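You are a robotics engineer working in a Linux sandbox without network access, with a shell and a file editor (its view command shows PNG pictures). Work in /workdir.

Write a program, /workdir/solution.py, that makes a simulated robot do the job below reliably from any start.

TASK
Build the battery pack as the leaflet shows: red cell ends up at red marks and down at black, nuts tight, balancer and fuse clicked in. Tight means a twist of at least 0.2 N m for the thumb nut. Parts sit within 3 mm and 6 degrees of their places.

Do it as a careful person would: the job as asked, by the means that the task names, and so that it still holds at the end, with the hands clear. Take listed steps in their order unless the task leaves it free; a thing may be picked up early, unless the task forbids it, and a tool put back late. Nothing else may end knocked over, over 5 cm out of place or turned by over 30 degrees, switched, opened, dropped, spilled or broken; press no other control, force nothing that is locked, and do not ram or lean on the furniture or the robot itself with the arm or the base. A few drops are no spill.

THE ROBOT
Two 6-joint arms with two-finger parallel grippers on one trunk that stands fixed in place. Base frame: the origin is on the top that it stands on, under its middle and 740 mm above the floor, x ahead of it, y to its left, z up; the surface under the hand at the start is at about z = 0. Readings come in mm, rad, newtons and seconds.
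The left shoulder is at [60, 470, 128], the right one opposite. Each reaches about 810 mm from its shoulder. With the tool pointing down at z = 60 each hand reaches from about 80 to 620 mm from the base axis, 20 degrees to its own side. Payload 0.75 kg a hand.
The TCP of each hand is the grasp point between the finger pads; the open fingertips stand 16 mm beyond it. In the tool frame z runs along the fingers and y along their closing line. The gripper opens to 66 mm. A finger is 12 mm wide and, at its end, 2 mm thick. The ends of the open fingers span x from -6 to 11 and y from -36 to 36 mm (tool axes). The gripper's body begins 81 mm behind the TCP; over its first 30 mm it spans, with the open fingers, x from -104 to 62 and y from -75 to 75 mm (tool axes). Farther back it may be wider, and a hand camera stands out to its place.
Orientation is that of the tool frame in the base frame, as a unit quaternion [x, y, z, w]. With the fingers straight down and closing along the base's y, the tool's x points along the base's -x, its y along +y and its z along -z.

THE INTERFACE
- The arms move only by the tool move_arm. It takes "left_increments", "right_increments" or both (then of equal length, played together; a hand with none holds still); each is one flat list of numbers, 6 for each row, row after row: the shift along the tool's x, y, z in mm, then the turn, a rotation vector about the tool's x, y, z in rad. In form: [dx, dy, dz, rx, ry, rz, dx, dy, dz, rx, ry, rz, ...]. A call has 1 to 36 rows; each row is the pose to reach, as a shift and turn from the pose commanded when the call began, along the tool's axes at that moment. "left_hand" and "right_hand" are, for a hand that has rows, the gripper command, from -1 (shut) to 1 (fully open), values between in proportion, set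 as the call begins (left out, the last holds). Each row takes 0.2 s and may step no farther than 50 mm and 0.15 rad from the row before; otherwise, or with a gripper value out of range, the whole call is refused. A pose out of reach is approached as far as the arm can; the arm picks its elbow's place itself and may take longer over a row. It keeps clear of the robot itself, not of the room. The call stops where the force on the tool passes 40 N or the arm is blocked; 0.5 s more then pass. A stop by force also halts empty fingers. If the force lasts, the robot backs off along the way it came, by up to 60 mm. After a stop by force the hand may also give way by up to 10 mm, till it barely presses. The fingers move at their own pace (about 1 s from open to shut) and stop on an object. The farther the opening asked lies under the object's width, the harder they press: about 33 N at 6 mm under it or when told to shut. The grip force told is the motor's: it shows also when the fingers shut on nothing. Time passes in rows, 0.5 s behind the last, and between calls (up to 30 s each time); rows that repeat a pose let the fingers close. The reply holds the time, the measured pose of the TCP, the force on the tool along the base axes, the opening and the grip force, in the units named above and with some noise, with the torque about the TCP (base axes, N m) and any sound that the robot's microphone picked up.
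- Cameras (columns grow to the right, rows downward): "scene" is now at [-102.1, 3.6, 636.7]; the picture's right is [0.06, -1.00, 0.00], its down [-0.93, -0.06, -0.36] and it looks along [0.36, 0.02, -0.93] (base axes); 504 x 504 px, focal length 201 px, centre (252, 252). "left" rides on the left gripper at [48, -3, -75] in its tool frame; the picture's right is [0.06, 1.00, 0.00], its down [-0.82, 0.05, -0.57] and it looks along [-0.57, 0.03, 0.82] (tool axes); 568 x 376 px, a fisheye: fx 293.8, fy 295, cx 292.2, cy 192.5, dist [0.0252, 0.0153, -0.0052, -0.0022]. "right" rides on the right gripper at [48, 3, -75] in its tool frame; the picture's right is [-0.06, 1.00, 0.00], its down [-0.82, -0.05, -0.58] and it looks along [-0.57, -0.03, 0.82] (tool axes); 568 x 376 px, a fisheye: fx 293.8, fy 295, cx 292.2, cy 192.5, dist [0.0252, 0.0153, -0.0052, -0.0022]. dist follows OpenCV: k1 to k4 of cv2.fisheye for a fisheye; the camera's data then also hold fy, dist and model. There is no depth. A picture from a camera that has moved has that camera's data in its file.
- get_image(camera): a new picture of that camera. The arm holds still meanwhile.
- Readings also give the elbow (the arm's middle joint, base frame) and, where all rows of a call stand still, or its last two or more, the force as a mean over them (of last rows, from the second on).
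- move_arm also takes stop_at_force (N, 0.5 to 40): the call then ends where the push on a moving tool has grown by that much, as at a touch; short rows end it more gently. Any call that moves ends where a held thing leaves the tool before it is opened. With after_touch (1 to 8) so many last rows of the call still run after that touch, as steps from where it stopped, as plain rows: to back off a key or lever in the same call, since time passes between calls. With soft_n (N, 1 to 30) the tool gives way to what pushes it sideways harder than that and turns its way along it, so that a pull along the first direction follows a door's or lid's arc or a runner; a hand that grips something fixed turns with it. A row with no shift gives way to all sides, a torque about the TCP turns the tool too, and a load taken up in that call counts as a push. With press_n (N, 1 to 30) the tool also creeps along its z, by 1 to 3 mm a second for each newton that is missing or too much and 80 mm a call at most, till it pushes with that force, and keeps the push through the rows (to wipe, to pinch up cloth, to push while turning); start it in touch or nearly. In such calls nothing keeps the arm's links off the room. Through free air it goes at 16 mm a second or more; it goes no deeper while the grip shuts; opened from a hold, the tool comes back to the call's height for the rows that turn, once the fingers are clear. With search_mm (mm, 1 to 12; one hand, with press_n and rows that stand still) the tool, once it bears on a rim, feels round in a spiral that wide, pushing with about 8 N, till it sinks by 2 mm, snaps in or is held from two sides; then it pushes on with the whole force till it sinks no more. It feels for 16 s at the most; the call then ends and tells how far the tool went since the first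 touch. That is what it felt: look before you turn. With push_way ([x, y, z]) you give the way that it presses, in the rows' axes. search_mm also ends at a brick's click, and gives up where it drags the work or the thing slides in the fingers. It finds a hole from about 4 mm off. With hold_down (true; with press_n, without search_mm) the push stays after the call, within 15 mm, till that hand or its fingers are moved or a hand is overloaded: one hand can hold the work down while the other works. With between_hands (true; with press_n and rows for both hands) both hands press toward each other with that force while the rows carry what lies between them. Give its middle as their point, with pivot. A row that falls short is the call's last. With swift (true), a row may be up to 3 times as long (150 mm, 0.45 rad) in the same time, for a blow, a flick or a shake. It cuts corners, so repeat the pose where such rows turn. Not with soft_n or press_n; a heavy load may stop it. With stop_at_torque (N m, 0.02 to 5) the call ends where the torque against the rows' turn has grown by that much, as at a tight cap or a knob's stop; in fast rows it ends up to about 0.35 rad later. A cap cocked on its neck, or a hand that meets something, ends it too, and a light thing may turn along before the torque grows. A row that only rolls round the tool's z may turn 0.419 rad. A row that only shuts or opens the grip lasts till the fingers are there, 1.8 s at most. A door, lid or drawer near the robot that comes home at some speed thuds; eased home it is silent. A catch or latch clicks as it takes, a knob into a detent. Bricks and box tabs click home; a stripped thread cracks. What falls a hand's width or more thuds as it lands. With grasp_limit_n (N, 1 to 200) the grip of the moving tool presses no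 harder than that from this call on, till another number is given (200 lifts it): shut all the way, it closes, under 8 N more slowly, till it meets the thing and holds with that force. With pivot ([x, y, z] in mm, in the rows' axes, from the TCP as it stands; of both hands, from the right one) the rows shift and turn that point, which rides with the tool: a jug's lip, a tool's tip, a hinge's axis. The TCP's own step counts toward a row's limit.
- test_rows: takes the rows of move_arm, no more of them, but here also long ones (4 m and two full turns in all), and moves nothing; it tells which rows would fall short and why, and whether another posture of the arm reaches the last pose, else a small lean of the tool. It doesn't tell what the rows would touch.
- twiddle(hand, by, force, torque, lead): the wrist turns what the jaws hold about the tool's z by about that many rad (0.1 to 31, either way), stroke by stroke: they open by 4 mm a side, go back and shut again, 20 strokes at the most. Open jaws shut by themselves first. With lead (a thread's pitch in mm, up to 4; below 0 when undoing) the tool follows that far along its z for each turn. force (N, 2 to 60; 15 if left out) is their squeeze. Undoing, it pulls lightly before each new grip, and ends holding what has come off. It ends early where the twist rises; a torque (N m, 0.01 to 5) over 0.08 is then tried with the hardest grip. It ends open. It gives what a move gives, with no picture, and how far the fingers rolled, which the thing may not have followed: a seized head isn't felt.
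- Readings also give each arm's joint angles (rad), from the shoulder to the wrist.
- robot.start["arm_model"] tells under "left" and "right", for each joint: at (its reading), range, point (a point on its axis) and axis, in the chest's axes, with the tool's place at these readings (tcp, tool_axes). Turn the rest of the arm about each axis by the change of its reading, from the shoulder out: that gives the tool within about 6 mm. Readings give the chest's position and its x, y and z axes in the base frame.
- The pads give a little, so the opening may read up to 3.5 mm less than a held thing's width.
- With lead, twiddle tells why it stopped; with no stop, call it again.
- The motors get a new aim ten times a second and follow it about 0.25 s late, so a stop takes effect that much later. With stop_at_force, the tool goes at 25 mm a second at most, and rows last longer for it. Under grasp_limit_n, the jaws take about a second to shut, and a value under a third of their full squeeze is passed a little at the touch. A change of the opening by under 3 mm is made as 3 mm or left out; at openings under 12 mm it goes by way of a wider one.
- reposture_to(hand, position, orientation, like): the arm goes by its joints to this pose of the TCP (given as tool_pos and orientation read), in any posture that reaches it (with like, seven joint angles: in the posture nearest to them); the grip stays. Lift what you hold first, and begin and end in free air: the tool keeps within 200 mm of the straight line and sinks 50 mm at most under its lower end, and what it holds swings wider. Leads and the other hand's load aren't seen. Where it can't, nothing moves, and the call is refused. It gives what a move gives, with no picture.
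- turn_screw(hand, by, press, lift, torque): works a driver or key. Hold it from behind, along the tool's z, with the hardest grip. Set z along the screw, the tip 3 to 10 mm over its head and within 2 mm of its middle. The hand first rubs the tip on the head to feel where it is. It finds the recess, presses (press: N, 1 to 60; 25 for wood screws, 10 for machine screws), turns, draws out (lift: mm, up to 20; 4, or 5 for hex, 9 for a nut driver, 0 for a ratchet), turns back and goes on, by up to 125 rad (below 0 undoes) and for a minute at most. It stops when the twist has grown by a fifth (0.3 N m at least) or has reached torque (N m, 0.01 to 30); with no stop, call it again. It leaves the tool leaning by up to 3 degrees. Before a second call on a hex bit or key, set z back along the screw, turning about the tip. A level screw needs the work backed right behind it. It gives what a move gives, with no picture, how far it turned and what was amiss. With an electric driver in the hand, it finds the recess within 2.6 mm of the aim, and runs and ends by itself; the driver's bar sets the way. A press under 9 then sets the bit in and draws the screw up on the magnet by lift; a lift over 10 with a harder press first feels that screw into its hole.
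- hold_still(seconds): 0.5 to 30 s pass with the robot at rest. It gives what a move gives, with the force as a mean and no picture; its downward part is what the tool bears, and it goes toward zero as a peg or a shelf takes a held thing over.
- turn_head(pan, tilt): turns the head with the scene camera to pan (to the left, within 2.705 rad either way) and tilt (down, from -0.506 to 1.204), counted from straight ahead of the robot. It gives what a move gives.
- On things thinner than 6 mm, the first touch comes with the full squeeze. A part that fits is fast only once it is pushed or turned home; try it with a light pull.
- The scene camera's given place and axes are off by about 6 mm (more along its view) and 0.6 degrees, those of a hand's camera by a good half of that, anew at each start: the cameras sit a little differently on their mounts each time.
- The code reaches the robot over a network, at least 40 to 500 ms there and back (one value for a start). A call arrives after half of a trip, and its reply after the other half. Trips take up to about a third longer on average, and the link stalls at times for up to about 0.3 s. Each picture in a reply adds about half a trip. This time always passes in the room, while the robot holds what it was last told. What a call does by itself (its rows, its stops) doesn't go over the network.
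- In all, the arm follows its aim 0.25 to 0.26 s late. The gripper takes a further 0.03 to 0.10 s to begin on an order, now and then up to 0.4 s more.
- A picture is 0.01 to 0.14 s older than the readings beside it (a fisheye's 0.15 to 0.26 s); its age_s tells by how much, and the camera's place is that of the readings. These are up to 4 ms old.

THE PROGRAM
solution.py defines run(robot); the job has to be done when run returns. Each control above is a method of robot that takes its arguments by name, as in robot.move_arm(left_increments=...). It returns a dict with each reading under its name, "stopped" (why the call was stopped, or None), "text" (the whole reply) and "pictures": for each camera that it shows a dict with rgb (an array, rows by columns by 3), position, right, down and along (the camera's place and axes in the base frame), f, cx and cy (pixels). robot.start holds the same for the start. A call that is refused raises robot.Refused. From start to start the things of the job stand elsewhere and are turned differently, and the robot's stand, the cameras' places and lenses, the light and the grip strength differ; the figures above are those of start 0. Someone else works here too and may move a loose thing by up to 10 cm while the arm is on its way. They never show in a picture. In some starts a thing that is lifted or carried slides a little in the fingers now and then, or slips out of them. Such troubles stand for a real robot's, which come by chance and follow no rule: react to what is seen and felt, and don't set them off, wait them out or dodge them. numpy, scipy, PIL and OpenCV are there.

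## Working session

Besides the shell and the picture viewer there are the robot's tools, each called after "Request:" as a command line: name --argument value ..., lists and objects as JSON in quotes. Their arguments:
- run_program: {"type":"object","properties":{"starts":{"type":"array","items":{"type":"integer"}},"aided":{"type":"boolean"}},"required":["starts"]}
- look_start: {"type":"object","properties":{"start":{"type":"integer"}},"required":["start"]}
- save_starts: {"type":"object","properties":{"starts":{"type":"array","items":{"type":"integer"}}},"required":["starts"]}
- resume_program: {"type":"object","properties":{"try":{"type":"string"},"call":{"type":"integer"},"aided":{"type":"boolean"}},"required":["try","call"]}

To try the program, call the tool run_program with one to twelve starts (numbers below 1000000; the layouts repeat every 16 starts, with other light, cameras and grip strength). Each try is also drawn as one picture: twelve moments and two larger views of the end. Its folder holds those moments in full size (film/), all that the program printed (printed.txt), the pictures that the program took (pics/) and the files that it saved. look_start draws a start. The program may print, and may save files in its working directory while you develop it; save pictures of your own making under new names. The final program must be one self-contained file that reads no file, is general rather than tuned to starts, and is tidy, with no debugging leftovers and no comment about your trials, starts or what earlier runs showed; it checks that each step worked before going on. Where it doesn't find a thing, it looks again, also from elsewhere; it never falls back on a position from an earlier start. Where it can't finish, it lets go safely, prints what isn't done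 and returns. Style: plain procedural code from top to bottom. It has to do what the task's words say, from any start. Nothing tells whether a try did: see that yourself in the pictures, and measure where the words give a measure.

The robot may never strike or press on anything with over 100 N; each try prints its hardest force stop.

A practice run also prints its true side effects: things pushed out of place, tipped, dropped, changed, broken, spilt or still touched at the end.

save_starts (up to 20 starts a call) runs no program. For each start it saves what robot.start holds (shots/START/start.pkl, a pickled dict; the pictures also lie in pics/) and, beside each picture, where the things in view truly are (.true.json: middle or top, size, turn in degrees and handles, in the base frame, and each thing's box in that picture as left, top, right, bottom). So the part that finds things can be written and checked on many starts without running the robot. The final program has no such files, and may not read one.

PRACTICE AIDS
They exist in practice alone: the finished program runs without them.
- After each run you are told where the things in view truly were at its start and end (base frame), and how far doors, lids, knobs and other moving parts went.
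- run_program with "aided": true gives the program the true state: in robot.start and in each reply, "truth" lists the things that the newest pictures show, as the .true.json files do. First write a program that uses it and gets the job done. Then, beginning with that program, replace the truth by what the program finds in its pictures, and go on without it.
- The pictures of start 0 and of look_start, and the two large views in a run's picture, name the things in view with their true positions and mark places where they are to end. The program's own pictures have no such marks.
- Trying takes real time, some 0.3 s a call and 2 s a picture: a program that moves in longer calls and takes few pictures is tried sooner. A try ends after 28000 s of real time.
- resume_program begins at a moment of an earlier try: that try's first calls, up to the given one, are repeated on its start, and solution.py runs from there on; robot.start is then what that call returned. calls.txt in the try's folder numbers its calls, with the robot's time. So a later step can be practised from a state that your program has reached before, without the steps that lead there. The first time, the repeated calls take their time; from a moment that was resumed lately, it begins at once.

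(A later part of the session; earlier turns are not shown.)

```bash
cd /workdir; F='out of sight|^ *$'; grep -vE "$F" /tmp/q4.txt | cut -c1-130 | head -90; echo ....; grep -vE "$F|offsets" /tmp/q5.txt | cut -c1-130 | head -30
```

```text
--- 0 frame
   [1] move r r19  t=4.6 p=[229.9, -379.8, 200.0] F=[0, 0, 0] gap=66.0  
EVENT move:frame:-40:70:0:0
   [2] move l r24 {'left_hand': 0.4636363636363636} t=10.2 p=[-13.5, 221.9, 175.8] F=[0, 0, 0] gap=48.3  
   <3> left offsets [0. 0. 0. 0. 0. 0.]
   <3> frame: 0.81  step [-45.2  65.9   3.7   7.8   6.1  -2.6] (0.4s)
   [4] move l r9  t=13.8 p=[-32.3, 266.5, 84.1] F=[0, 0, 0] gap=48.3  
   <5> left offsets [-0.1 -0.3 -0.6 -7.2 -5.7  0.4]
   <5> frame: 1.00  step [-14.2  10.5  -6.   -8.6  -4.4  -0.6] (0.4s)
   [6] move l r5  t=16.6 p=[-49.9, 291.4, 41.1] F=[0, 0, 0] gap=48.3  
   <7> left offsets [-0.2  0.2 -1.3 -1.   1.3  4.9]
   <7> frame: 1.00  step [-1.1  0.1  0.8 -0.5  0.2 -0.1] (0.4s)
   [8] move l r2  t=18.8 p=[-52.5, 292.2, 39.8] F=[0, 0, 0] gap=48.3  
   [9] move l r6  t=20.8 p=[-51.7, 292.7, 12.4] F=[0, 0, 0] gap=48.3  
   [10] move l r2 {'left_hand': -1.0} t=22.0 p=[-51.7, 292.7, 12.4] F=[0, 0, 0] gap=31.5  
   [11] move l r5  t=23.8 p=[-52.2, 292.2, 36.8] F=[0, 0, 0] gap=31.5  
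   [12] move l r27  t=30.0 p=[262.7, 103.7, 155.2] F=[0, 0, 0] gap=31.5  
   <13> left offsets [-0.4 -0.1 -1.4 -0.9  2.2  3.1]
   <13> base: 0.92  step [ 6.3  3.8  2.8  0.4 -0.5  1.6] (0.8s)
   <13> frame: 0.99  step [-1.5 -0.7  0.4 -0.   0.1 -0.1] (0.7s)
   [14] move l r4  t=32.6 p=[226.1, 92.1, 153.7] F=[0, 0, 0] gap=31.5  
   <15> left offsets [ 0.2  0.3 -1.3 -0.1  1.7  1.9]
   <15> base: 1.00  step [ 0.1 -0.1 -0.1  0.  -0.  -0. ] (0.3s)
   <15> frame: 0.99  step [-0. -0. -0. -0.  0.  0.] (0.8s)
   [16] move l r3  t=35.0 p=[226.0, 92.2, 134.6] F=[0, 0, 0] gap=31.5  
   <17> left offsets [ 0.2  0.2 -1.2 -0.1  1.7  2. ]
   <17> base: 1.00  step [ 0.  -0.1 -0.1  0.  -0.   0. ] (0.2s)
   <17> frame: 0.98  step [-0. -0.  0. -0.  0. -0.] (0.2s)
   [18] move l r2  t=37.2 p=[226.0, 92.2, 133.6] F=[0, 0, 0] gap=31.5  
   [19] move l r4  t=38.8 p=[226.0, 92.1, 127.6] F=[0, 0, 0] gap=31.5  
   [20] move l r4  t=40.4 p=[226.0, 92.2, 117.7] F=[0, 0, 0] gap=31.5  
EVENT move:base:30:-60:0:40
   [21] move l r4  t=42.0 p=[225.9, 92.4, 107.8] F=[0, 0, 0] gap=31.5  
   [22] move l r4  t=43.6 p=[226.1, 92.6, 97.8] F=[0, 0, 0] gap=31.5  
   [23] move l r4  t=45.2 p=[226.0, 92.7, 87.9] F=[0, 0, 0] gap=31.5  
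   [24] move l r3  t=46.6 p=[226.0, 92.8, 83.4] F=[0, 0, 0] gap=31.5  
   <25> left offsets [ 0.2  0.2 -1.2 -0.2  1.6  2. ]
   <25> base: 0.08 NOT SEEN step [-0. -0. -0. -0. -0. -0.] (0.4s)
   <25> frame: 0.94  step [-0.  0.  0.  0.  0.  0.] (0.9s)
   [26] move l r2 {'left_hand': np.float64(0.25757575757575757)} t=48.8 p=[226.0, 92.8, 83.4] F=[0, 0, 0] gap=41.5  
   [27] move l r5  t=50.6 p=[226.2, 92.2, 128.1] F=[0, 0, 0] gap=41.5  
   <28> left offsets [ 0.2  0.2 -1.2 -0.2  1.6  2. ]
   <28> base: 0.04 NOT SEEN step [ 0.  0.  0.  0. -0. -0.] (0.9s)
   <28> frame: 0.88  step [-0.   0.4 -1.9  0.  -0.   0. ] (0.8s)
== mark 0 call 28 t=50.6 real=22
--- 1 link
   [29] move l r16 {'left_hand': -0.030303030303030276} t=55.6 p=[152.9, -149.7, 79.7] F=[0, 0, 0] gap=32.0  
   <30> left offsets [ 0.2  0.1 -1.2 -0.2  1.6  2. ]
   <30> parts tray: 0.96  step [ 0.6 -2.5  3.4 -0.2  0.1 -0. ] (0.5s)
   <30> link 1: 1.00  step [ 0.  -0.   0.1  0.   0.  -0. ] (0.4s)
   [31] move l r4  t=58.2 p=[153.8, -150.5, 43.0] F=[0, 0, 0] gap=32.0  
   <32> left offsets [ 0.3  0.3 -1.1 -0.3  1.7  2.1]
   <32> parts tray: 0.96  step [-0.  -0.3 -0.1  0.   0.  -0. ] (0.1s)
   <32> link 1: 1.00  step [-0.  -0.1 -0.1 -0.   0.   0.1] (0.1s)
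   [33] move l r2  t=60.4 p=[153.8, -150.5, 43.5] F=[0, 0, 0] gap=32.0  
   [34] move l r4  t=62.0 p=[153.6, -150.5, 28.9] F=[0, 0, 0] gap=32.0  
   [35] move l r2 {'left_hand': -1.0} t=63.2 p=[153.6, -150.5, 28.9] F=[0, 0, 0] gap=15.0  
   [36] move l r5  t=65.0 p=[153.4, -150.7, 53.9] F=[0, 0, 0] gap=15.0  
   [37] move l r23  t=70.4 p=[230.3, 157.4, 144.4] F=[0, 0, 0] gap=15.0  
   <38> left offsets [ 0.3  0.3 -0.8 -0.3  1.3  2.1]
   <38> base: 0.04 NOT SEEN step [ 0. -0.  0. -0. -0.  0.] (1.0s)
   <38> frame: 0.92  step [-0.8  0.5 -2.7  0.3  0.  -0. ] (0.9s)
   <38> link 1: 0.94  step [-0.   0.1  0.3 -0.   0.   0.1] (0.6s)
   [39] move l r4  t=73.0 p=[229.9, 158.2, 118.1] F=[0, 0, 0] gap=15.0  
   <40> left offsets [ 0.2  0.1 -1.  -0.2  1.5  2.1]
   <40> base: 0.05 NOT SEEN step [ 0.  0. -0. -0. -0.  0.] (0.3s)
   <40> frame: 0.91  step [ 0.   0.1  0.1  0.1 -0.1 -0. ] (0.3s)
   <40> link 1: 0.90  step [ 0.   0.  -0.   0.  -0.1  0. ] (0.1s)
   [41] move l r2  t=75.2 p=[229.9, 158.0, 117.3] F=[0, 0, 0] gap=15.0  
   [42] move l r4  t=76.8 p=[229.7, 158.2, 111.3] F=[0, 0, 0] gap=15.0  
   [43] move l r4  t=78.4 p=[229.7, 158.4, 101.3] F=[0, 0, 0] gap=15.0  
   [44] move l r2  t=79.6 p=[229.8, 158.5, 100.3] F=[0, 0, 0] gap=15.0  
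   <45> left offsets [ 0.2  0.1 -1.  -0.1  1.4  2. ]
   <45> base: 0.04 NOT SEEN step [ 0.  0.  0. -0. -0.  0.] (0.4s)
   <45> frame: 0.89  step [ 0.1 -0.1  0.1 -0.  -0.   0. ] (0.2s)
   <45> link 1: 0.93  step [ 0.  -0.1 -0.2  0.1 -0.  -0.1] (0.6s)
   [46] move l r2 {'left_hand': np.float64(-0.24242424242424243)} t=81.8 p=[229.8, 158.5, 100.3] F=[0, 0, 0] gap=25.0  
   [47] move l r5  t=83.6 p=[229.9, 157.7, 145.1] F=[0, 0, 0] gap=25.0  
   <48> left offsets [ 0.2  0.1 -1.  -0.1  1.4  2. ]
   <48> base: 0.04 NOT SEEN step [ 0.  0.  0.  0. -0.  0.] (0.5s)
   <48> frame: 0.91  step [-0.1 -0.  -0.1  0.   0.   0. ] (0.4s)
   <48> link 1: 0.87  step [-0.1  0.5 -1.7 -0.1  0.4 -0.6] (0.6s)
== mark 1 call 48 t=83.6 real=40
   [49] move l r30 {'left_hand': 1.0} t=91.4 p=[229.3, 95.7, 231.5] F=[0, 0, 0] gap=66.0  
   <50> left offsets [ 0.2  0.1 -1.  -0.2  1.4  2. ]
   <50> base: 0.18 NOT SEEN step [ 0.  0.  0.  0. -0. -0.] (1.2s)
   [51] move l r19  t=97.0 p=[230.9, 379.7, 195.0] F=[0, 0, 0] gap=66.0  
   <52> base: 0.71  step [ 3.8 -2.4 -4.2 -0.1  0.  -2.8] (0.3s)
   <52> FIND base True [228.1  35.8  -0. ] (6.9s)
   [53] move l r20 {'left_hand': 1.0} t=102.8 p=[252.4, 55.6, 231.8] F=[0, 0, 0] gap=66.0  
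....
--- 0 nut
   [1] move l r14  t=3.6 p=[229.8, 379.9, 200.0] F=[0, 0, 0] gap=66.0  
   [2] move r r18 {'right_hand': 0.2666666666666666} t=8.0 p=[238.0, -299.0, 84.4] F=[0, 0, 0] gap=41.8  
   <3> parts tray: 0.95  step [-1.3  4.7  2.3  1.2 -0.1  0. ] (0.4s)
   <3> nut 1: 1.00  step [ 0.1 -0.1 -0.2 -0.1  0.1  0. ] (0.3s)
   [4] move r r4  t=10.6 p=[238.2, -295.5, 45.3] F=[0, 0, 0] gap=41.8  
   <5> parts tray: 1.00  step [ 0.   0.   0.1  0.  -0.  -0. ] (0.3s)
   <5> nut 1: 1.00  step [-0.  -0.   0.1 -0.  -0.   0. ] (0.0s)
   [6] move r r2  t=12.8 p=[238.2, -295.5, 45.3] F=[0, 0, 0] gap=41.8  
   [7] move r r4  t=14.4 p=[238.3, -295.7, 28.3] F=[0, 0, 0] gap=41.8  
   [8] move r r2 {'right_hand': -1.0} t=15.6 p=[238.3, -295.7, 28.3] F=[0, 0, 0] gap=24.3  
   [9] move r r5  t=17.4 p=[238.1, -295.6, 53.3] F=[0, 0, 0] gap=24.3  
EVENT drop:nut:10:20:8:1 [ 248.1 -278.9   22.1]
   [10] move r r19  t=18.4 p=[237.9, -295.5, 85.6] F=[0, 0, 0] gap=0 stopped in row 1 (right hand): the held thing left the tool 
Setback: the nut 1 slipped out
   [11] move r r15 {'right_hand': 1.0} t=22.2 p=[261.5, -301.8, 145.6] F=[0, 0, 0] gap=66.0  
   <12> parts tray: 0.98  step [-0.2 -0.3 -0.   0.   0.1 -0. ] (0.4s)
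   <12> parts tray: 0.99  step [-0. -0. -0.  0.  0.  0.] (0.1s)
   <12> nut 1: 0.78  step [ 6.8 20.8 -0.5  0.1  0.7  1.5] (0.3s)
   [13] move r r21 {'right_hand': 0.2666666666666666} t=28.2 p=[247.3, -276.6, 84.7] F=[0, 0, 0] gap=41.8  
   <14> parts tray: 0.97  step [ 0.   0.1  0.1  0.1 -0.   0.1] (0.4s)
   <14> nut 1: 0.83  step [ 0.4  0.2 -2.  -0.4 -0.5 -0.9] (0.1s)
   [15] move r r4  t=30.8 p=[247.6, -275.6, 42.9] F=[0, 0, 0] gap=41.8  
   <16> parts tray: 0.97  step [-0.3  0.2  0.3 -0.  -0.1  0. ] (0.1s)
   <16> nut 1: 0.87  step [-0.   0.2 -1.2  0.1  0.   0.5] (0.1s)
   [17] move r r2  t=33.0 p=[247.3, -275.3, 41.8] F=[0, 0, 0] gap=41.8  
   [18] move r r4  t=34.6 p=[247.3, -275.5, 24.6] F=[0, 0, 0] gap=41.8  
   [19] move r r2 {'right_hand': -1.0} t=35.8 p=[247.3, -275.5, 24.6] F=[0, 0, 0] gap=24.3  
   [20] move r r5  t=37.6 p=[247.2, -275.4, 49.5] F=[0, 0, 0] gap=24.3  
   [21] move r r18  t=42.0 p=[242.8, -2.1, 160.5] F=[0, 0, 0] gap=24.3  
```

```bash
cd /workdir; wc -l src/*.py; cat src/a_geometry.py src/b_parts.py
```

```text
  290 src/a_geometry.py
   88 src/b_parts.py
  345 src/c_belief.py
  205 src/d_motion.py
  174 src/e_plan.py
  649 src/f_job.py
 1751 total
import itertools
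from types import SimpleNamespace

import cv2
import numpy as np
from scipy.spatial.transform import Rotation

S = SimpleNamespace()
HANDS = ("left", "right")
UP = np.array([0.0, 0.0, 1.0])
DEG = np.pi / 180


class Setback(Exception):
    """A step went wrong: why, and which thing, if any, has to be looked for."""

    def __init__(self, why, lost=None):
        super().__init__(why)
        self.lost = lost


# ---------------------------------------------------------------- poses (4 x 4, mm and rad)

def pose(shift=(0, 0, 0), turn=(0, 0, 0)):
    T = np.eye(4)
    T[:3, :3] = cv2.Rodrigues(np.array(turn, float))[0]
    T[:3, 3] = shift
    return T


def flat(x, y, z, yaw=0.0):
    return pose((x, y, z), (0, 0, yaw))


def inverse(T):
    return np.linalg.inv(T)


def apply(T, points):
    return np.asarray(points, float) @ T[:3, :3].T + T[:3, 3]


def turn_of(T):
    return Rotation.from_matrix(T[:3, :3]).as_rotvec()


def yaw_of(T):
    return np.arctan2(T[1, 0], T[0, 0])


def wrap(angle, period=2 * np.pi):
    return (angle + period / 2) % period - period / 2


def unit(v):
    return v / (np.linalg.norm(v, axis=-1, keepdims=True) + 1e-12)


def shifted(T, by):
    return pose(by) @ T


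def between(A, B, share):
    T = A @ pose(turn=share * turn_of(inverse(A) @ B))
    T[:3, 3] = A[:3, 3] + share * (B[:3, 3] - A[:3, 3])
    return T


def apart(A, B):
    """Shift and turn, along the base axes, that take pose A to pose B."""
    return np.r_[B[:3, 3] - A[:3, 3], turn_of(B @ inverse(A))]


def moved(T, step):
    M = pose(turn=step[3:]) @ T
    M[:3, 3] = T[:3, 3] + step[:3]
    return M


# ---------------------------------------------------------------- shapes made of boxes and rods

def box(x, y, z, colour, holes=(), bevel=0.0):
    """Spans along x, y and z; holes (x, y, radius) go through along z, and begin under their bevel."""
    return dict(low=np.array([x[0], y[0], z[0]], float), high=np.array([x[1], y[1], z[1]], float),
                colour=colour, holes=holes, bevel=bevel)


def rod(x, y, radius, z, colour):
    return dict(box(around(x, 2 * radius), around(y, 2 * radius), z, colour), rod=np.array([x, y, radius, *z], float))


def around(middle, size):
    return middle - size / 2, middle + size / 2


def line_points(a, b, spacing=1.0):
    count = max(1, int(round(np.linalg.norm(b - a) / spacing)) - 2)
    share = (np.arange(count) + 1.5) / (count + 2)
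    return np.c_[a + np.outer(share, b - a), np.tile(unit(b - a), (count, 1))]


def circle_points(x, y, radius, z):
    a = np.linspace(0, 2 * np.pi, max(16, int(6.3 * radius)), endpoint=False)
    return np.c_[x + radius * np.cos(a), y + radius * np.sin(a), np.full(len(a), z), -np.sin(a), np.cos(a), 0 * a]


def shape(solids):
    """Adds points along all edges (place and direction) to a list of solids."""
    edges = []
    for s in solids:
        if "rod" in s:
            x, y, radius, z0, z1 = s["rod"]
            edges += [circle_points(x, y, radius, z) for z in ((z0, z1) if z1 - z0 > 0.5 else (z1,))]
            continue
        low, high = s["low"], s["high"]
        levels = [(a, b) if b - a > 0.5 else (b,) for a, b in zip(low, high)]
        for i, j, k in ((0, 1, 2), (1, 2, 0), (2, 0, 1)):
            for u in levels[j] if len(levels[i]) == 2 else ():
                for v in levels[k]:
                    a, b = low.copy(), high.copy()
                    a[[j, k]] = b[[j, k]] = u, v
                    edges.append(line_points(a, b))
        edges += [circle_points(*hole, high[2] - s["bevel"]) for hole in s["holes"]]
    boxes = np.array([(s["low"], s["high"]) for s in solids])
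    return dict(solids=solids, edges=np.vstack(edges), boxes=boxes, low=boxes.min((0, 1)) - 1, high=boxes.max((0, 1)) + 1)


def corners_of(boxes):
    return np.vstack([np.where(pick, boxes[:, 0], boxes[:, 1]) for pick in np.ndindex(2, 2, 2)])


def room_between(boxes, points):
    """How far the nearest point stays outside the boxes (below 0: inside)."""
    return np.maximum(boxes[:, None, 0] - points, points - boxes[:, None, 1]).max(2).min(initial=1000)


def cross_box(low, high, eye, rays):
    a, b = (low - eye) / rays, (high - eye) / rays
    near = np.minimum(a, b)
    return near, near.max(1), np.maximum(a, b).min(1)


def cross_tube(x, y, radius, eye, rays):
    ox, oy = eye[0] - x, eye[1] - y
    a = rays[:, 0] ** 2 + rays[:, 1] ** 2
    b = ox * rays[:, 0] + oy * rays[:, 1]
    square = b * b - a * (ox * ox + oy * oy - radius * radius)
    root = np.sqrt(np.maximum(square, 0))
    return np.where(square > 0, (-b - root) / a, np.inf), (-b + root) / a


def cast_solid(solid, eye, rays):
    """How far each ray goes before it meets the solid, and the surface's normal there."""
    normal = np.zeros_like(rays)
    if "rod" in solid:
        x, y, radius, z0, z1 = solid["rod"]
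        near, far = cross_tube(x, y, radius, eye, rays)
        a, b = (z0 - eye[2]) / rays[:, 2], (z1 - eye[2]) / rays[:, 2]
        t, far = np.maximum(near, np.minimum(a, b)), np.minimum(far, np.maximum(a, b))
        t[(t >= far) | (t < 0)] = np.inf
        side = np.isfinite(t) & (t == near)
        normal[:, 2] = -np.sign(rays[:, 2]) * ~side
        normal[side, :2] = (eye[:2] + t[side, None] * rays[side, :2] - (x, y)) / radius
        return t, normal
    near, t, far = cross_box(solid["low"], solid["high"], eye, rays)
    face = near.argmax(1)
    normal[np.arange(len(t)), face] = -np.sign(rays[np.arange(len(t)), face])
    t[(t >= far) | (t < 0)] = np.inf
    rim = t + solid["bevel"] / np.abs(rays[:, 2])
    for x, y, radius in solid["holes"]:
        enter, wall = cross_tube(x, y, radius, eye, rays)
        inside = (enter < rim) & (rim < wall) & (face == 2)
        t[inside] = np.where(wall < far, wall, np.inf)[inside]
        normal[inside] = -UP
    return t, normal


def cast(things, eye, rays):
    """Distance and colour of what each ray meets among the (shape, pose) pairs or on the table.
    There are three colours: in light from above, in the hand's shadow, where metal is dark, and where metal glares."""
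    depth = np.where(rays[:, 2] < 0, -(eye[2] + 2) / np.minimum(rays[:, 2], -1e-6), 1e6)
    colour = np.tile(np.outer((1, 0.6, 1), TABLE), (len(rays), 1, 1))
    for form, T in things:
        own_eye, own_rays = apply(inverse(T), eye), rays @ T[:3, :3] + 1e-9
        _, near, far = cross_box(form["low"], form["high"], own_eye, own_rays)
        some = np.flatnonzero((near < far) & (near < depth) & (far > 0))
        for solid in form["solids"] if len(some) else ():
            t, normal = cast_solid(solid, own_eye, own_rays[some])
            nearer = t < depth[some]
            if nearer.any():
                rise = normal[nearer] @ T[2, :3]
                depth[some[nearer]] = t[nearer]
                lit, own = 0.64 + np.where(rise > 0, 0.36, 0.16) * rise, np.array(solid["colour"])
                looks = (own, 0.35 * own, WOOD) if solid["colour"] in METALS else (own, own, own)
                colour[some[nearer]] = np.c_[lit, 0.75 - 0.15 * abs(rise), lit][..., None] * np.array(looks)
    return depth, colour


# ---------------------------------------------------------------- cameras

def to_pixels(lens, points):
    """Pixels of points that are given in the camera's frame."""
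    off = np.hypot(points[..., 0], points[..., 1]) + 1e-9
    if "dist" in lens:
        a = np.minimum(np.arctan2(off, points[..., 2]), 1.5)
        scale = a * np.polyval(np.r_[lens["dist"][::-1], 1], a * a) / off
    else:
        scale = 1 / np.maximum(points[..., 2], 1.0)
    return np.stack([lens["f"] * scale * points[..., 0] + lens["cx"] - 0.5,
                     lens.get("fy", lens["f"]) * scale * points[..., 1] + lens["cy"] - 0.5], -1)


def to_rays(lens, pixels):
    """Unit rays, in the camera's frame, through pixels."""
    xy = (np.asarray(pixels, float) + 0.5 - (lens["cx"], lens["cy"])) / (lens["f"], lens.get("fy", lens["f"]))
    if "dist" not in lens:
        return unit(np.c_[xy, np.ones(len(xy))])
    a = off = np.linalg.norm(xy, axis=1) + 1e-9
    for _ in range(5):
        a = off / np.polyval(np.r_[lens["dist"][::-1], 1], a * a)
    return np.c_[xy * (np.sin(a) / off)[:, None], np.cos(a)]


def pick_up(image, pixels):
    """The image's values at pixels (an array of rows by columns by 2)."""
    return cv2.remap(image, pixels.astype(np.float32), None, cv2.INTER_LINEAR, borderMode=cv2.BORDER_REPLICATE)


def is_free(view, pixels):
    """Which pixels lie in the picture and off the fingers."""
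    return cv2.remap(view["free"], pixels.reshape(-1, 1, 2).astype(np.float32), None, cv2.INTER_NEAREST).ravel() > 0


def visible_edges(view, eye_pose, form, T, things, most=500):
    """Points on the edges of a thing that the camera should see, with the step in colour across each."""
    eye = eye_pose[:3, 3]
    own_eye = apply(inverse(T), eye)
    edges = [form["edges"]]
    for x, y, radius, z0, z1 in [s["rod"] for s in form["solids"] if "rod" in s]:
        toward = own_eye[:2] - (x, y)
        if z1 - z0 > 2 and np.linalg.norm(toward) > 1.2 * radius:
            for a in np.arctan2(toward[1], toward[0]) + np.array([-1, 1]) * np.arccos(radius / np.linalg.norm(toward)):
                foot = np.array([x + radius * np.cos(a), y + radius * np.sin(a), z0])
                edges.append(line_points(foot, foot + (z1 - z0) * UP))
    edges = np.vstack(edges)
    points = apply(T, edges[:, :3])
    reach = np.linalg.norm(points - eye, axis=1)
    across = np.cross(unit(points - eye), edges[:, 3:] @ T[:3, :3].T)
    length = np.linalg.norm(across, axis=1) * view["f"] / reach
    length *= is_free(view, to_pixels(view, apply(inverse(eye_pose), points)))
    keep = np.diff(np.floor(np.cumsum(length) / max(1.5, length.sum() / (3 * most))), prepend=0) > 0
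    edges, points, reach, across = edges[keep], points[keep], reach[keep], unit(across[keep])
    if not len(edges):
        return edges, np.zeros((0, 3, 3))
    seen = [cast(things, eye, unit(points + across * (side * reach / view["f"])[:, None] - eye))
            for side in (-1.2, 1.2, -0.1, 0.1)]
    step = seen[1][1] - seen[0][1]
    keep = np.abs(np.minimum(seen[2][0], seen[3][0]) - reach) < 3 + reach / view["f"]
    size = (step[:, 0] ** 2).sum(1)
    keep &= (size > 30 ** 2) & (((seen[3][1] - seen[2][1]) * step)[:, 0].sum(1) > 0.5 * size)
    return edges[keep], step[keep]


def edge_pixels(view, relative, edges):
    """For edge points of a thing at a pose relative to the camera: their pixels, the edges' normals in the
    picture, and how the pixels move with a small shift and turn of the thing along its own axes."""
    points = apply(relative, edges[:, :3])
    pixels = to_pixels(view, points)
    slope = (to_pixels(view, points[:, None] + 0.01 * relative[:3, :3].T) - pixels[:, None]).transpose(0, 2, 1) / 0.01
    along = unit(np.einsum("nij,nj->ni", slope, edges[:, 3:]))
    return pixels, np.c_[-along[:, 1], along[:, 0]], np.concatenate([slope, np.cross(edges[:, None, :3], slope)], 2)


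def nearest_edges(view, pixels, normals, steps, span):
    """For each point, how far along its normal the picture has an edge with an expected step in colour,
    and how clear that edge is (0 to 1)."""
    offsets = np.arange(-span - 1.5, span + 1.51, 0.5)
    profile = pick_up(view["image"], pixels[:, None] + normals[:, None] * offsets[None, :, None])
    change = profile[:, 4:] - profile[:, :-4]
    offsets = offsets[2:-2]
    size = np.linalg.norm(steps, axis=2).mean(1)
    strength = np.einsum("nsc,nlc->nsl", change, unit(steps)).max(2)
    likeness = np.clip(strength / (np.linalg.norm(change, axis=2) + 1), 0, 1)
    clear = np.clip(strength / (6 + 0.22 * size[:, None]), 0, 1) * np.clip((likeness - 0.4) / 0.4, 0, 1)
    peak = (strength[:, 1:-1] >= strength[:, :-2]) & (strength[:, 1:-1] > strength[:, 2:])
    merit = peak * clear[:, 1:-1] * np.sqrt(np.abs(strength[:, 1:-1])) / (1 + 2 * (offsets[1:-1] / span) ** 2)
    n, best = np.arange(len(pixels)), merit.argmax(1) + 1
    a, b, c = strength[n, best - 1], strength[n, best], strength[n, best + 1]
    fraction = np.clip((a - c) / np.minimum(2 * (a - 2 * b + c), -1e-6), -0.5, 0.5)
    return offsets[best] + 0.5 * fraction, clear[n, best] * (merit[n, best - 1] > 0)


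# ---------------------------------------------------------------- the parts (origin: middle of the underside)

TABLE, WOOD, PLATE, SOCKET = (115, 135, 145), (230, 220, 180), (95, 95, 97), (74, 74, 74)
WHITE, INK, BLACK, DARK = (218, 218, 210), (235, 235, 225), (55, 55, 55), (25, 22, 20)
RED, TEAL, CAP, COPPER = (220, 55, 50), (60, 175, 165), (190, 190, 185), (175, 100, 55)
STEEL, THREAD, BRASS, TAB = (135, 140, 140), (300, 300, 295), (195, 155, 45), (235, 180, 130)
ORANGE, YELLOW, GREEN, PURPLE = (225, 120, 50), (235, 195, 50), (55, 145, 70), (120, 65, 160)
METALS = (CAP, STEEL, THREAD, TAB)

ROW, SOCKET_ROW = 22.3, -35.7
HOLES, PEGS, STUDS = (75, 45, 15, -15, -45, -75), (60, 0, -60), (108, -108)
TRAY_HOLES = [(x, y) for x in (-28, 28) for y in (-52, 0, 52)]
HOLDERS = {"balancer": (42, 75), "fuse": (42, 12)}
OVER, SIDE = pose(turn=(np.pi, 0, 0)), pose(turn=(0, np.pi / 2, 0))


def slab(width, length, z, colour, at=(0, 0), **more):
    return box(around(at[0], width), around(at[1], length), z, colour, **more)


def base_solids():
    face = ROW - 16
    solids = [slab(110.3, 260.3, (-1, 8), PLATE, (0.3, 0)),
              slab(32.2, 190, (9, 33), WHITE, (ROW, 0), holes=[(ROW, y, 11.3) for y in HOLES], bevel=2.6)]
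    for i, y in enumerate(HOLES):
        colour = BLACK if i % 2 else RED
        solids += [rod(ROW, y, 5.85, (13, 13.2), COPPER), slab(18, 18, (8.9, 9), colour, (-4.65, y)),
                   box((face - 0.2, face), around(y, 18), around(22, 18), colour)]
        for across, along in ((3.4, 11.7), (11.7, 3.4))[:2 - i % 2]:
            solids += [slab(across, along, (9, 9.1), INK, (-4.65, y)),
                       box((face - 0.3, face), around(y, along), around(22, across), INK)]
    for y, length, slot in ((55, 47.8, (4.6, 30.6)), (-55, 32.8, (3.6, 20.5))):
        solids += [slab(17.9, length, (9, 23), SOCKET, (SOCKET_ROW, y)), slab(*slot, (23, 23.1), DARK, (SOCKET_ROW, y))]
    for y, colour in zip(STUDS, (RED, BLACK)):
        solids += [rod(SOCKET_ROW, y, 5.9, (9, 20.5), colour), rod(ROW, y, 6.45, (9, 69.5), STEEL),
                   rod(ROW, y, 6.45, (69.5, 69.6), WHITE), rod(ROW, y, 2.9, (69.6, 101), STEEL),
                   rod(ROW, y, 2.9, (101, 114.5), THREAD)]
    return solids


STUD_HOLES = [(0, y, 3.45) for y in STUDS]
FORMS = {kind: shape(solids) for kind, solids in {
    "base": base_solids(),
    "leaflet": [box((0, 302), (-213, 213), (-2, 0), INK), box((13, 72), (-198, -48), (0, 0.1), BLACK),
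                box((44, 63), (-192, -54), (0, 0.2), YELLOW)],
    "cell tray": [slab(100, 160, (0, 24), WOOD, holes=[(x, y, 12) for x, y in TRAY_HOLES])],
    "parts tray": [slab(149.5, 219.5, (0, 8), WOOD), slab(17.5, 44, (8, 22), WOOD, HOLDERS["balancer"]),
                   slab(17.5, 29, (8, 22), WOOD, HOLDERS["fuse"])],
    "cell": [rod(0, 0, 10.33, (0.7, 57.9), TEAL), rod(0, 0, 10.37, (57.9, 68.5), RED),
             rod(0, 0, 4, (68.5, 70.1), CAP), rod(0, 0, 8.4, (-0.31, -0.3), CAP)],
    "frame": [slab(32.3, 240.4, (0, 10), WHITE, holes=STUD_HOLES + [(0, y, 11.4) for y in HOLES])]
    + [slab(8, 3.7, (10, 23.5), WHITE, (0, y)) for y in PEGS],
    "link": [slab(15.9, 43.5, (0.3, 2.3), TAB), slab(15.8, 23.6, (2.3, 14), ORANGE), slab(8.6, 4.8, (14, 14.1), DARK)],
    "bar": [slab(32, 240, (0, 10), YELLOW, holes=STUD_HOLES)],
    "nut": [rod(0, 0, 12.55, (4, 14), BRASS), rod(0, 0, 6, (0, 4), BRASS), rod(0, 0, 3.2, (14, 14.1), DARK)],
    "balancer": [slab(13.6, 43.4, (12, 39), GREEN), slab(4, 30, (0, 12), CAP)],
    "fuse": [slab(11.6, 28.4, (12, 31), PURPLE), slab(3, 20, (0, 12), CAP)],
}.items()}

CELLS, LINKS, NUTS = ([f"{kind} {i + 1}" for i in range(count)] for kind, count in (("cell", 6), ("link", 3), ("nut", 2)))
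LONG_PARTS = ("frame", "bar")
THINGS = ["base", "leaflet", "cell tray", "parts tray", "frame", "bar", "balancer", "fuse"] + CELLS + LINKS + NUTS

# The outline of a finger as its hand's camera sees it: x, y outward from the pad, z (tool axes).
FINGER = np.array([[12.2, 13.5, -9], [7.2, 2.4, 16.3], [7.2, 0.2, 16.3], [-2.7, 0.2, 16.4], [-27.3, 7.1, -51]])
TIP = np.array([2.2, 0, 16.3])


def hand_boxes(gap):
    """The gripper as boxes in the tool frame."""
    boxes = [((-23, -78, -125), (23, 78, -80)), ((-42, -42, -240), (42, 42, -92)),
             ((-105, -30, -145), (-42, 30, -98)), ((23, -24, -105), (66, 24, -68))]
    depths = (0, 3, 7, 12, 20, 30, 45, 60, 97)
    for near, far in zip(depths, depths[1:]):
        inner, outer = gap / 2 + 0.1 * near, gap / 2 + min(2.4 + 0.44 * far, 28)
        boxes += [((-min(2.7 + 0.365 * far, 28), y0, TIP[2] - far), (min(7.2 + 0.28 * far, 29), y1, TIP[2] - near))
                  for y0, y1 in ((inner, outer), (-outer, -inner))]
    return np.array(boxes, float)


def kind_of(name):
    return name.rstrip(" 123456")


def form_of(name):
    return FORMS[kind_of(name)]
```

```bash
cd /workdir; cat src/c_belief.py
```

```text
# ---------------------------------------------------------------- where everything is, and how surely
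# One Kalman filter holds the pose of each camera and thing on what carries it, and for each hand
# how far its joints truly are from their readings.

NODES = list(HANDS) + ["left camera", "right camera", "scene camera"] + THINGS
NOWHERE = pose((0, 0, -5000))


def block(name):
    return slice(6 * NODES.index(name), 6 * NODES.index(name) + 6)


def doubt(side, height, tilt, yaw):
    """A covariance from deviations in mm and degrees."""
    return np.diag(np.array([side, side, height, tilt * DEG, tilt * DEG, yaw * DEG]) ** 2)


def place(name):
    if name is None:
        return np.eye(4)
    if name in HANDS:
        return true_pose(name, S.joints[name])
    return place(S.carrier[name]) @ S.pose[name]


def relative(viewer, name):
    return inverse(place(viewer)) @ place(name)


def known():
    return [name for name in THINGS if place(name)[2, 3] > NOWHERE[2, 3] / 2]


def family(name):
    """A thing and all that it carries."""
    return [name] + [member for child in THINGS if S.carrier[child] == name for member in family(child)]


def put(name, T, carrier, spread):
    """Begins anew with a thing at a pose on its carrier."""
    S.pose[name], S.carrier[name] = T, carrier
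    S.cov[block(name)] = S.cov[:, block(name)] = 0
    loosen(name, spread)


def loosen(name, spread):
    S.cov[block(name), block(name)] += spread


def lever(name, T):
    """How a pose that rides with the named thing moves, along its own axes, with a step of the whole state."""
    A = np.zeros((6, len(S.cov)))
    while name:
        axes = T[:3, :3].T @ place(S.carrier[name])[:3, :3]
        arm = (T[:3, 3] - place(name)[:3, 3]) @ T[:3, :3]
        A[:, block(name)] = np.block([[axes, np.cross(axes.T, arm).T], [np.zeros((3, 3)), axes]])
        if name in HANDS:
            A[:, block(name)] = A[:, block(name)] @ forward(name, S.joints[name])[1]
        name = S.carrier[name]
    return A


def link(viewer, name):
    return lever(name, place(name)) - lever(viewer, place(name))


def carry(name, carrier):
    """Lets a thing ride on another carrier from now on."""
    T, change = relative(carrier, name), np.eye(len(S.cov))
    change[block(name)] = np.kron(np.eye(2), T[:3, :3]) @ link(carrier, name)
    S.pose[name], S.carrier[name], S.cov = T, carrier, change @ S.cov @ change.T


def gain_of(viewer, name):
    A = link(viewer, name)
    spread = A @ S.cov @ A.T + 1e-12 * np.eye(6)
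    return S.cov @ A.T @ inverse(spread), spread


def follow(viewer, name, gain, goal):
    """Moves the state by the likeliest way till the thing stands at that pose to the viewer."""
    for _ in range(3):
        step = gain @ apart(np.eye(4), inverse(relative(viewer, name)) @ goal)
        S.pose = {node: (np.add if node in HANDS else moved)(T, step[block(node)]) for node, T in S.pose.items()}


def sharpen(gain, spread, information):
    S.cov = S.cov - gain @ (spread - inverse(inverse(spread) + information)) @ gain.T
    S.cov = (S.cov + S.cov.T) / 2


def forget_offsets(hand):
    put(hand, np.zeros(6), None, np.diag(np.array([0.5, 0.6, 0.7, 2.3, 2.3, 2.5]) * DEG) ** 2)


def drift(hand):
    """The joints' offsets change as the arm moves."""
    size = min(0.0003 + 0.012 * np.linalg.norm(S.joints[hand] - S.judged[hand]), 0.025)
    loosen(hand, np.diag(size * np.array([0.35, 0.35, 0.45, 1, 1, 1])) ** 2)
    S.judged[hand] = S.joints[hand]


# ---------------------------------------------------------------- seeing

def camera_pose(picture):
    T = pose(picture["position"])
    T[:3, :3] = Rotation.from_matrix(np.transpose([picture["right"], picture["down"], picture["along"]])).as_matrix()
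    return T


def tints(rgb):
    """Brightness and two damped differences of colour."""
    mixed = np.float32(rgb) @ np.float32([[1 / 6, 1, 0.5], [1 / 6, -1, 0.5], [1 / 6, 0, -1]])
    mixed[..., 1:] = 90 * np.tanh(mixed[..., 1:] / 90)
    return mixed


def finger_outline(side, gap):
    return (FINGER + (0, gap / 2, 0)) * (1, side, 1)


def make_view(source, picture):
    view = {key: picture[key] for key in ("f", "fy", "cx", "cy", "dist") if key in picture}
    rgb = np.float32(picture["rgb"])
    view.update(camera=source + " camera", image=cv2.GaussianBlur(rgb, (0, 0), 0.6),
                tints=tints(cv2.GaussianBlur(rgb, (0, 0), 1.2)))
    hidden = np.ones(rgb.shape[:2], np.uint8)
    hidden[1:-1, 1:-1] = 0
    if source in HANDS:
        for side in (1, -1):
            corners = finger_outline(side, S.gap[source])
            corners[0] += 0.6 * (corners[0] - corners[1])
            corners[4] += 0.3 * (corners[4] - corners[3])
            pixels = to_pixels(view, apply(inverse(S.pose[view["camera"]]), corners))
            cv2.fillPoly(hidden, [np.int32(np.r_[pixels, [[side * 2000, 2000], [side * 2000, pixels[0, 1]]]])], 1)
    for hand in HANDS:
        drift(hand)
    view["free"] = 1 - cv2.dilate(hidden, np.ones((5, 5), np.uint8))
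    return view


def take_view(source):
    return make_view(source, S.robot.get_image(camera=source)["pictures"][source])


def scenery(names=None):
    return [(form_of(name), place(name)) for name in names or known()]


def patch(view, name, shown, count=300):
    """Points on and round a thing (in its own frame), and the tints that the camera should see there."""
    form, eye = form_of(name), place(view["camera"])[:3, 3]
    margin = np.clip(0.2 * min((form["high"] - form["low"])[:2]), 4, 10)
    edges = np.vstack([apply(T, member["edges"][:, :3]) for member, T in scenery(family(name))])
    points = S.random.choice(edges, count) + S.random.normal(0, margin, (count, 3))
    rays, reach = unit(points - eye), np.linalg.norm(points - eye, axis=1)
    depth, colour = cast(scenery(shown), eye, rays)
    points = eye + rays * np.where(abs(depth - reach) < 30, depth, reach)[:, None]
    return apply(inverse(place(name)), points), tints(colour[:, 0])


def likeness(view, points, expected):
    """For each set of points (camera frame), how well the picture's tints there go with the expected ones."""
    pixels = to_pixels(view, np.float32(points))
    weight = np.float32(pick_up(view["free"], pixels))[..., None]
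    total = weight.sum(1, keepdims=True) + 1e-6
    seen = pick_up(view["tints"], pixels)
    seen, expected = ((t - (t * weight).sum(1, keepdims=True) / total) * weight for t in (seen, expected))
    a, b, both = ((t * u).sum((1, 2)) for t, u in ((seen, seen), (expected, expected), (seen, expected)))
    return both / np.sqrt((a + 0.15 * b) * b + 1) * np.minimum(1, total[:, 0, 0] / 60)


def rough_step(expected, spread, rate):
    """The step from an expected pose, within its spread, that a rating of poses likes best."""
    middle, width, root = np.zeros(6), 1.3 * np.eye(6), np.linalg.cholesky(spread)
    for count in (1500, 400, 300, 300):
        draws = middle + S.random.normal(size=(count, 6)) @ width.T
        steps = draws @ root.T
        turns = expected[:3, :3] @ Rotation.from_rotvec(steps[:, 3:]).as_matrix()
        score = rate(turns, apply(expected, steps[:, :3])) - 0.004 * (draws ** 2).sum(1)
        best = draws[np.argsort(-score)[:20]]
        middle = best[0]
        width = np.linalg.cholesky(0.6 * (best - middle).T @ (best - middle) / len(best) + 1e-5 * np.eye(6))
    return root @ middle


def matching_step(view, name, spread):
    points, colours = patch(view, name, known())
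    return rough_step(relative(view["camera"], name), spread, lambda turns, shifts: likeness(
        view, points @ turns.transpose(0, 2, 1) + shifts[:, None], colours))


def fine_step(view, expected, spread, step, span, edges, colour_steps):
    """Draws edge points to the picture's edges: the better step, its information and the share of points that fit."""
    pixels, normals, slopes = edge_pixels(view, expected @ pose(step[:3], step[3:]), edges)
    off, clear = nearest_edges(view, pixels, normals, colour_steps, span)
    H = np.einsum("ni,nij->nj", normals, slopes)
    off = off + H @ step
    for _ in range(5):
        weight = clear / (1 + ((off - H @ step) / (0.2 + span / 4)) ** 2) ** 2 * 4 / (1 + len(off) / 150)
        information = (H.T * weight) @ H
        step = np.linalg.solve(information + inverse(spread), (H.T * weight) @ off)
    found, due = (clear > 0.4) & (abs(off - H @ step) < 1), np.linalg.norm(colour_steps[:, -1], axis=1) > 30
    return step, information, found.sum() / max(10, (found | due).sum())


def fit(view, name, search=True):
    """Fits a thing to a picture: the share of its edges that fit (None if it can't be in sight),
    the step from its expected pose, and that step's information."""
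    camera, form, before = view["camera"], form_of(name), S.pose
    expected, starts, fits = relative(camera, name), [np.zeros(6)], [(-np.inf, None, None, None)]
    gain, spread = gain_of(camera, name)
    pixels, _, slopes = edge_pixels(view, expected, form["edges"][::7])
    slopes = slopes[is_free(view, pixels)]
    if len(slopes) < 4:
        return None, None, None
    blur = np.sqrt(np.einsum("nai,ij,naj->n", slopes, spread, slopes).mean())
    if search and blur > 2.5:
        starts.append(matching_step(view, name, spread))
    for step in starts:
        for spans in ((6, 4, 3), (3, 2, 2)) if blur > 1.2 else ((3, 2, 2),):
            follow(camera, name, gain, expected @ pose(step[:3], step[3:]))
            edges, colour_steps = visible_edges(view, place(camera), form, place(name), scenery())
            if len(edges) < 15:
                break
            for span in spans:
                step, information, share = fine_step(view, expected, spread, step, span, edges, colour_steps)
        else:
            fits.append((share - 0.004 * step @ inverse(spread) @ step, share, step, information))
    S.pose = before
    return max(fits, key=lambda option: option[0])[1:]


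def see(view, name, search=True, least=0.5):
    """Takes in where a picture shows a thing, and tells whether it does show it.
    A loose thing that is far from where it was expected has been moved."""
    camera = view["camera"]
    share, step, information = fit(view, name, search)
    if share is None or share < least:
        return False
    if S.carrier[name] not in HANDS + ("base",) and step @ inverse(gain_of(camera, name)[1]) @ step > 16:
        loosen(name, doubt(20, 0, 0, 8))
    gain, spread = gain_of(camera, name)
    follow(camera, name, gain, relative(camera, name) @ pose(step[:3], step[3:]))
    sharpen(gain, spread, information)
    return True


def calibrate(hand, picture):
    """Finds the camera's true place on its hand from the outline of the fingers."""
    camera = hand + " camera"
    view = make_view(hand, picture)
    edges = np.vstack([line_points(*finger_outline(side, S.gap[hand])[[i, i + 1]]) * (1, 1, 1, side, side, side)
                       for side in (1, -1) for i in (0, 2, 3)])
    expected = relative(camera, hand)
    gain, spread = gain_of(camera, hand)
    normals = edge_pixels(view, expected, edges)[1]

    def dark_inside(turns, shifts):
        pixels = to_pixels(view, edges[:, :3] @ turns.transpose(0, 2, 1) + shifts[:, None])
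        inner, outer = (pick_up(view["image"], pixels + k * normals).mean(2) + 5 for k in (-3, 3))
        return np.clip(np.log(outer / inner), -0.5, 0.5).mean(1) * 2

    step = rough_step(expected, spread, dark_inside)
    for span in (6, 4, 3, 2, 2):
        step, information, share = fine_step(view, expected, spread, step, span, edges,
                                             np.tile((60.0, 70.0, 75.0), (len(edges), 1, 1)))
    if share > 0.7:
        follow(camera, hand, gain, expected @ pose(step[:3], step[3:]))
        sharpen(gain, spread, information)
    return share > 0.7


def grid(middle, half_x, half_y, spacing):
    x, y = np.meshgrid(np.arange(-half_x, half_x + 1, spacing), np.arange(-half_y, half_y + 1, spacing))
    return apply(middle, np.c_[x.ravel(), y.ravel(), np.zeros(x.size)])


def covers(name, points, margin=0.0):
    """Which points lie over or under a thing's outline."""
    form, own = form_of(name), apply(inverse(place(name)), points)
    return ((own > form["low"] - margin) & (own < form["high"] + margin))[..., :2].all(-1)


def find(view, name, rests, spots, carrier=None, tries=5, least=0.6):
    """Looks for a thing in each of some resting poses at each of some spots that nothing else is known to take up."""
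    poses, old_carrier, cov = dict(S.pose), S.carrier[name], S.cov.copy()
    to_camera, to_carrier = inverse(place(view["camera"])), inverse(place(carrier))
    others = [other for other in known() if other not in family(name) + [carrier] and S.carrier[other] not in HANDS]
    for other in others:
        spots = spots[~covers(other, spots) | (spots[:, 2] > middle_of(other)[2])]
    spots = spots[is_free(view, to_pixels(view, apply(to_camera, spots)))]
    scores = np.zeros((len(rests), len(spots)))
    tiles = np.unique(np.round(spots[:, :2] / (0.5 * place(view["camera"])[2, 3])) @ (1, 1000), return_inverse=True)[1]
    for tile in np.unique(tiles):
        for i, rest in enumerate(rests):
            put(name, to_carrier @ shifted(rest, spots[tiles == tile].mean(0)), carrier, 0)
            points, colours = patch(view, name, family(name) + [carrier] * bool(carrier), 200)
            scores[i, tiles == tile] = likeness(view, apply(to_camera, apply(rest, points) + spots[tiles == tile, None]), colours)
    best, spread = (least, None), doubt(40, 0.5, 0.2, 30)
    for _ in range(tries):
        if not scores.size or scores.max() < 0.15 or best[0] > 0.85:
            break
        i, k = np.unravel_index(scores.argmax(), scores.shape)
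        alike = [np.linalg.norm(turn_of(inverse(rest) @ rests[i])) < 0.4 for rest in rests]
        scores[np.ix_(alike, np.linalg.norm(spots - spots[k], axis=1) < 22)] = 0
        put(name, to_carrier @ shifted(rests[i], spots[k]), carrier, spread)
        axes, slack = np.kron(np.eye(2), rests[i][:3, :3]), 2 + max(form_of(name)["high"] - form_of(name)["low"]) / 12
        step = matching_step(view, name, axes.T @ doubt(slack, 0.1, 0.1, 6) @ axes)
        T = S.pose[name] = S.pose[name] @ pose(step[:3], step[3:])
        if not any(covers(other, middle_of(name)) for other in others if kind_of(other) == kind_of(name)):
            best = max(best, (fit(view, name, search=False)[0] or 0, T), key=lambda pair: pair[0])
        S.pose = dict(poses)
    if best[1] is None:
        S.pose, S.carrier[name], S.cov = poses, old_carrier, cov
        return False
    put(name, best[1], carrier, spread)
    return see(view, name, search=False, least=0)


def middle_of(name):
    return apply(place(name), (form_of(name)["low"] + form_of(name)["high"]) / 2)


def begin(robot):
    """Sets up the state from the first readings."""
    S.robot, S.random = robot, np.random.default_rng(0)
    S.pose, S.carrier, S.cov = {}, {}, np.zeros((6 * len(NODES), 6 * len(NODES)))
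    S.gap, S.joints, S.arm, S.slack = {}, {}, {}, {}
    S.heard, S.setbacks, S.built = "", 0, {}
    S.haunts, S.friction = {name: {} for name in THINGS}, {hand: [] for hand in HANDS}
    chest = pose(robot.start["chest position"])
    chest[:3, :3] = np.transpose(robot.start["chest axes"])
    for hand in HANDS:
        S.arm[hand], S.slack[hand] = arm_from(robot.start["arm_model"][hand], chest), np.zeros(6)
        mount = inverse(S.arm[hand].tool) @ camera_pose(robot.start["pictures"][hand])
        forget_offsets(hand)
        put(hand + " camera", mount, hand, doubt(3.5, 3.5, 0.35, 0.35))
    note(robot.start)
    S.judged, S.aim = dict(S.joints), dict(S.joints)
    for name in THINGS:
        put(name, NOWHERE, None, 0)
    put("scene camera", camera_pose(robot.start["pictures"]["scene"]), None, doubt(5, 7, 0.5, 0.5))
```

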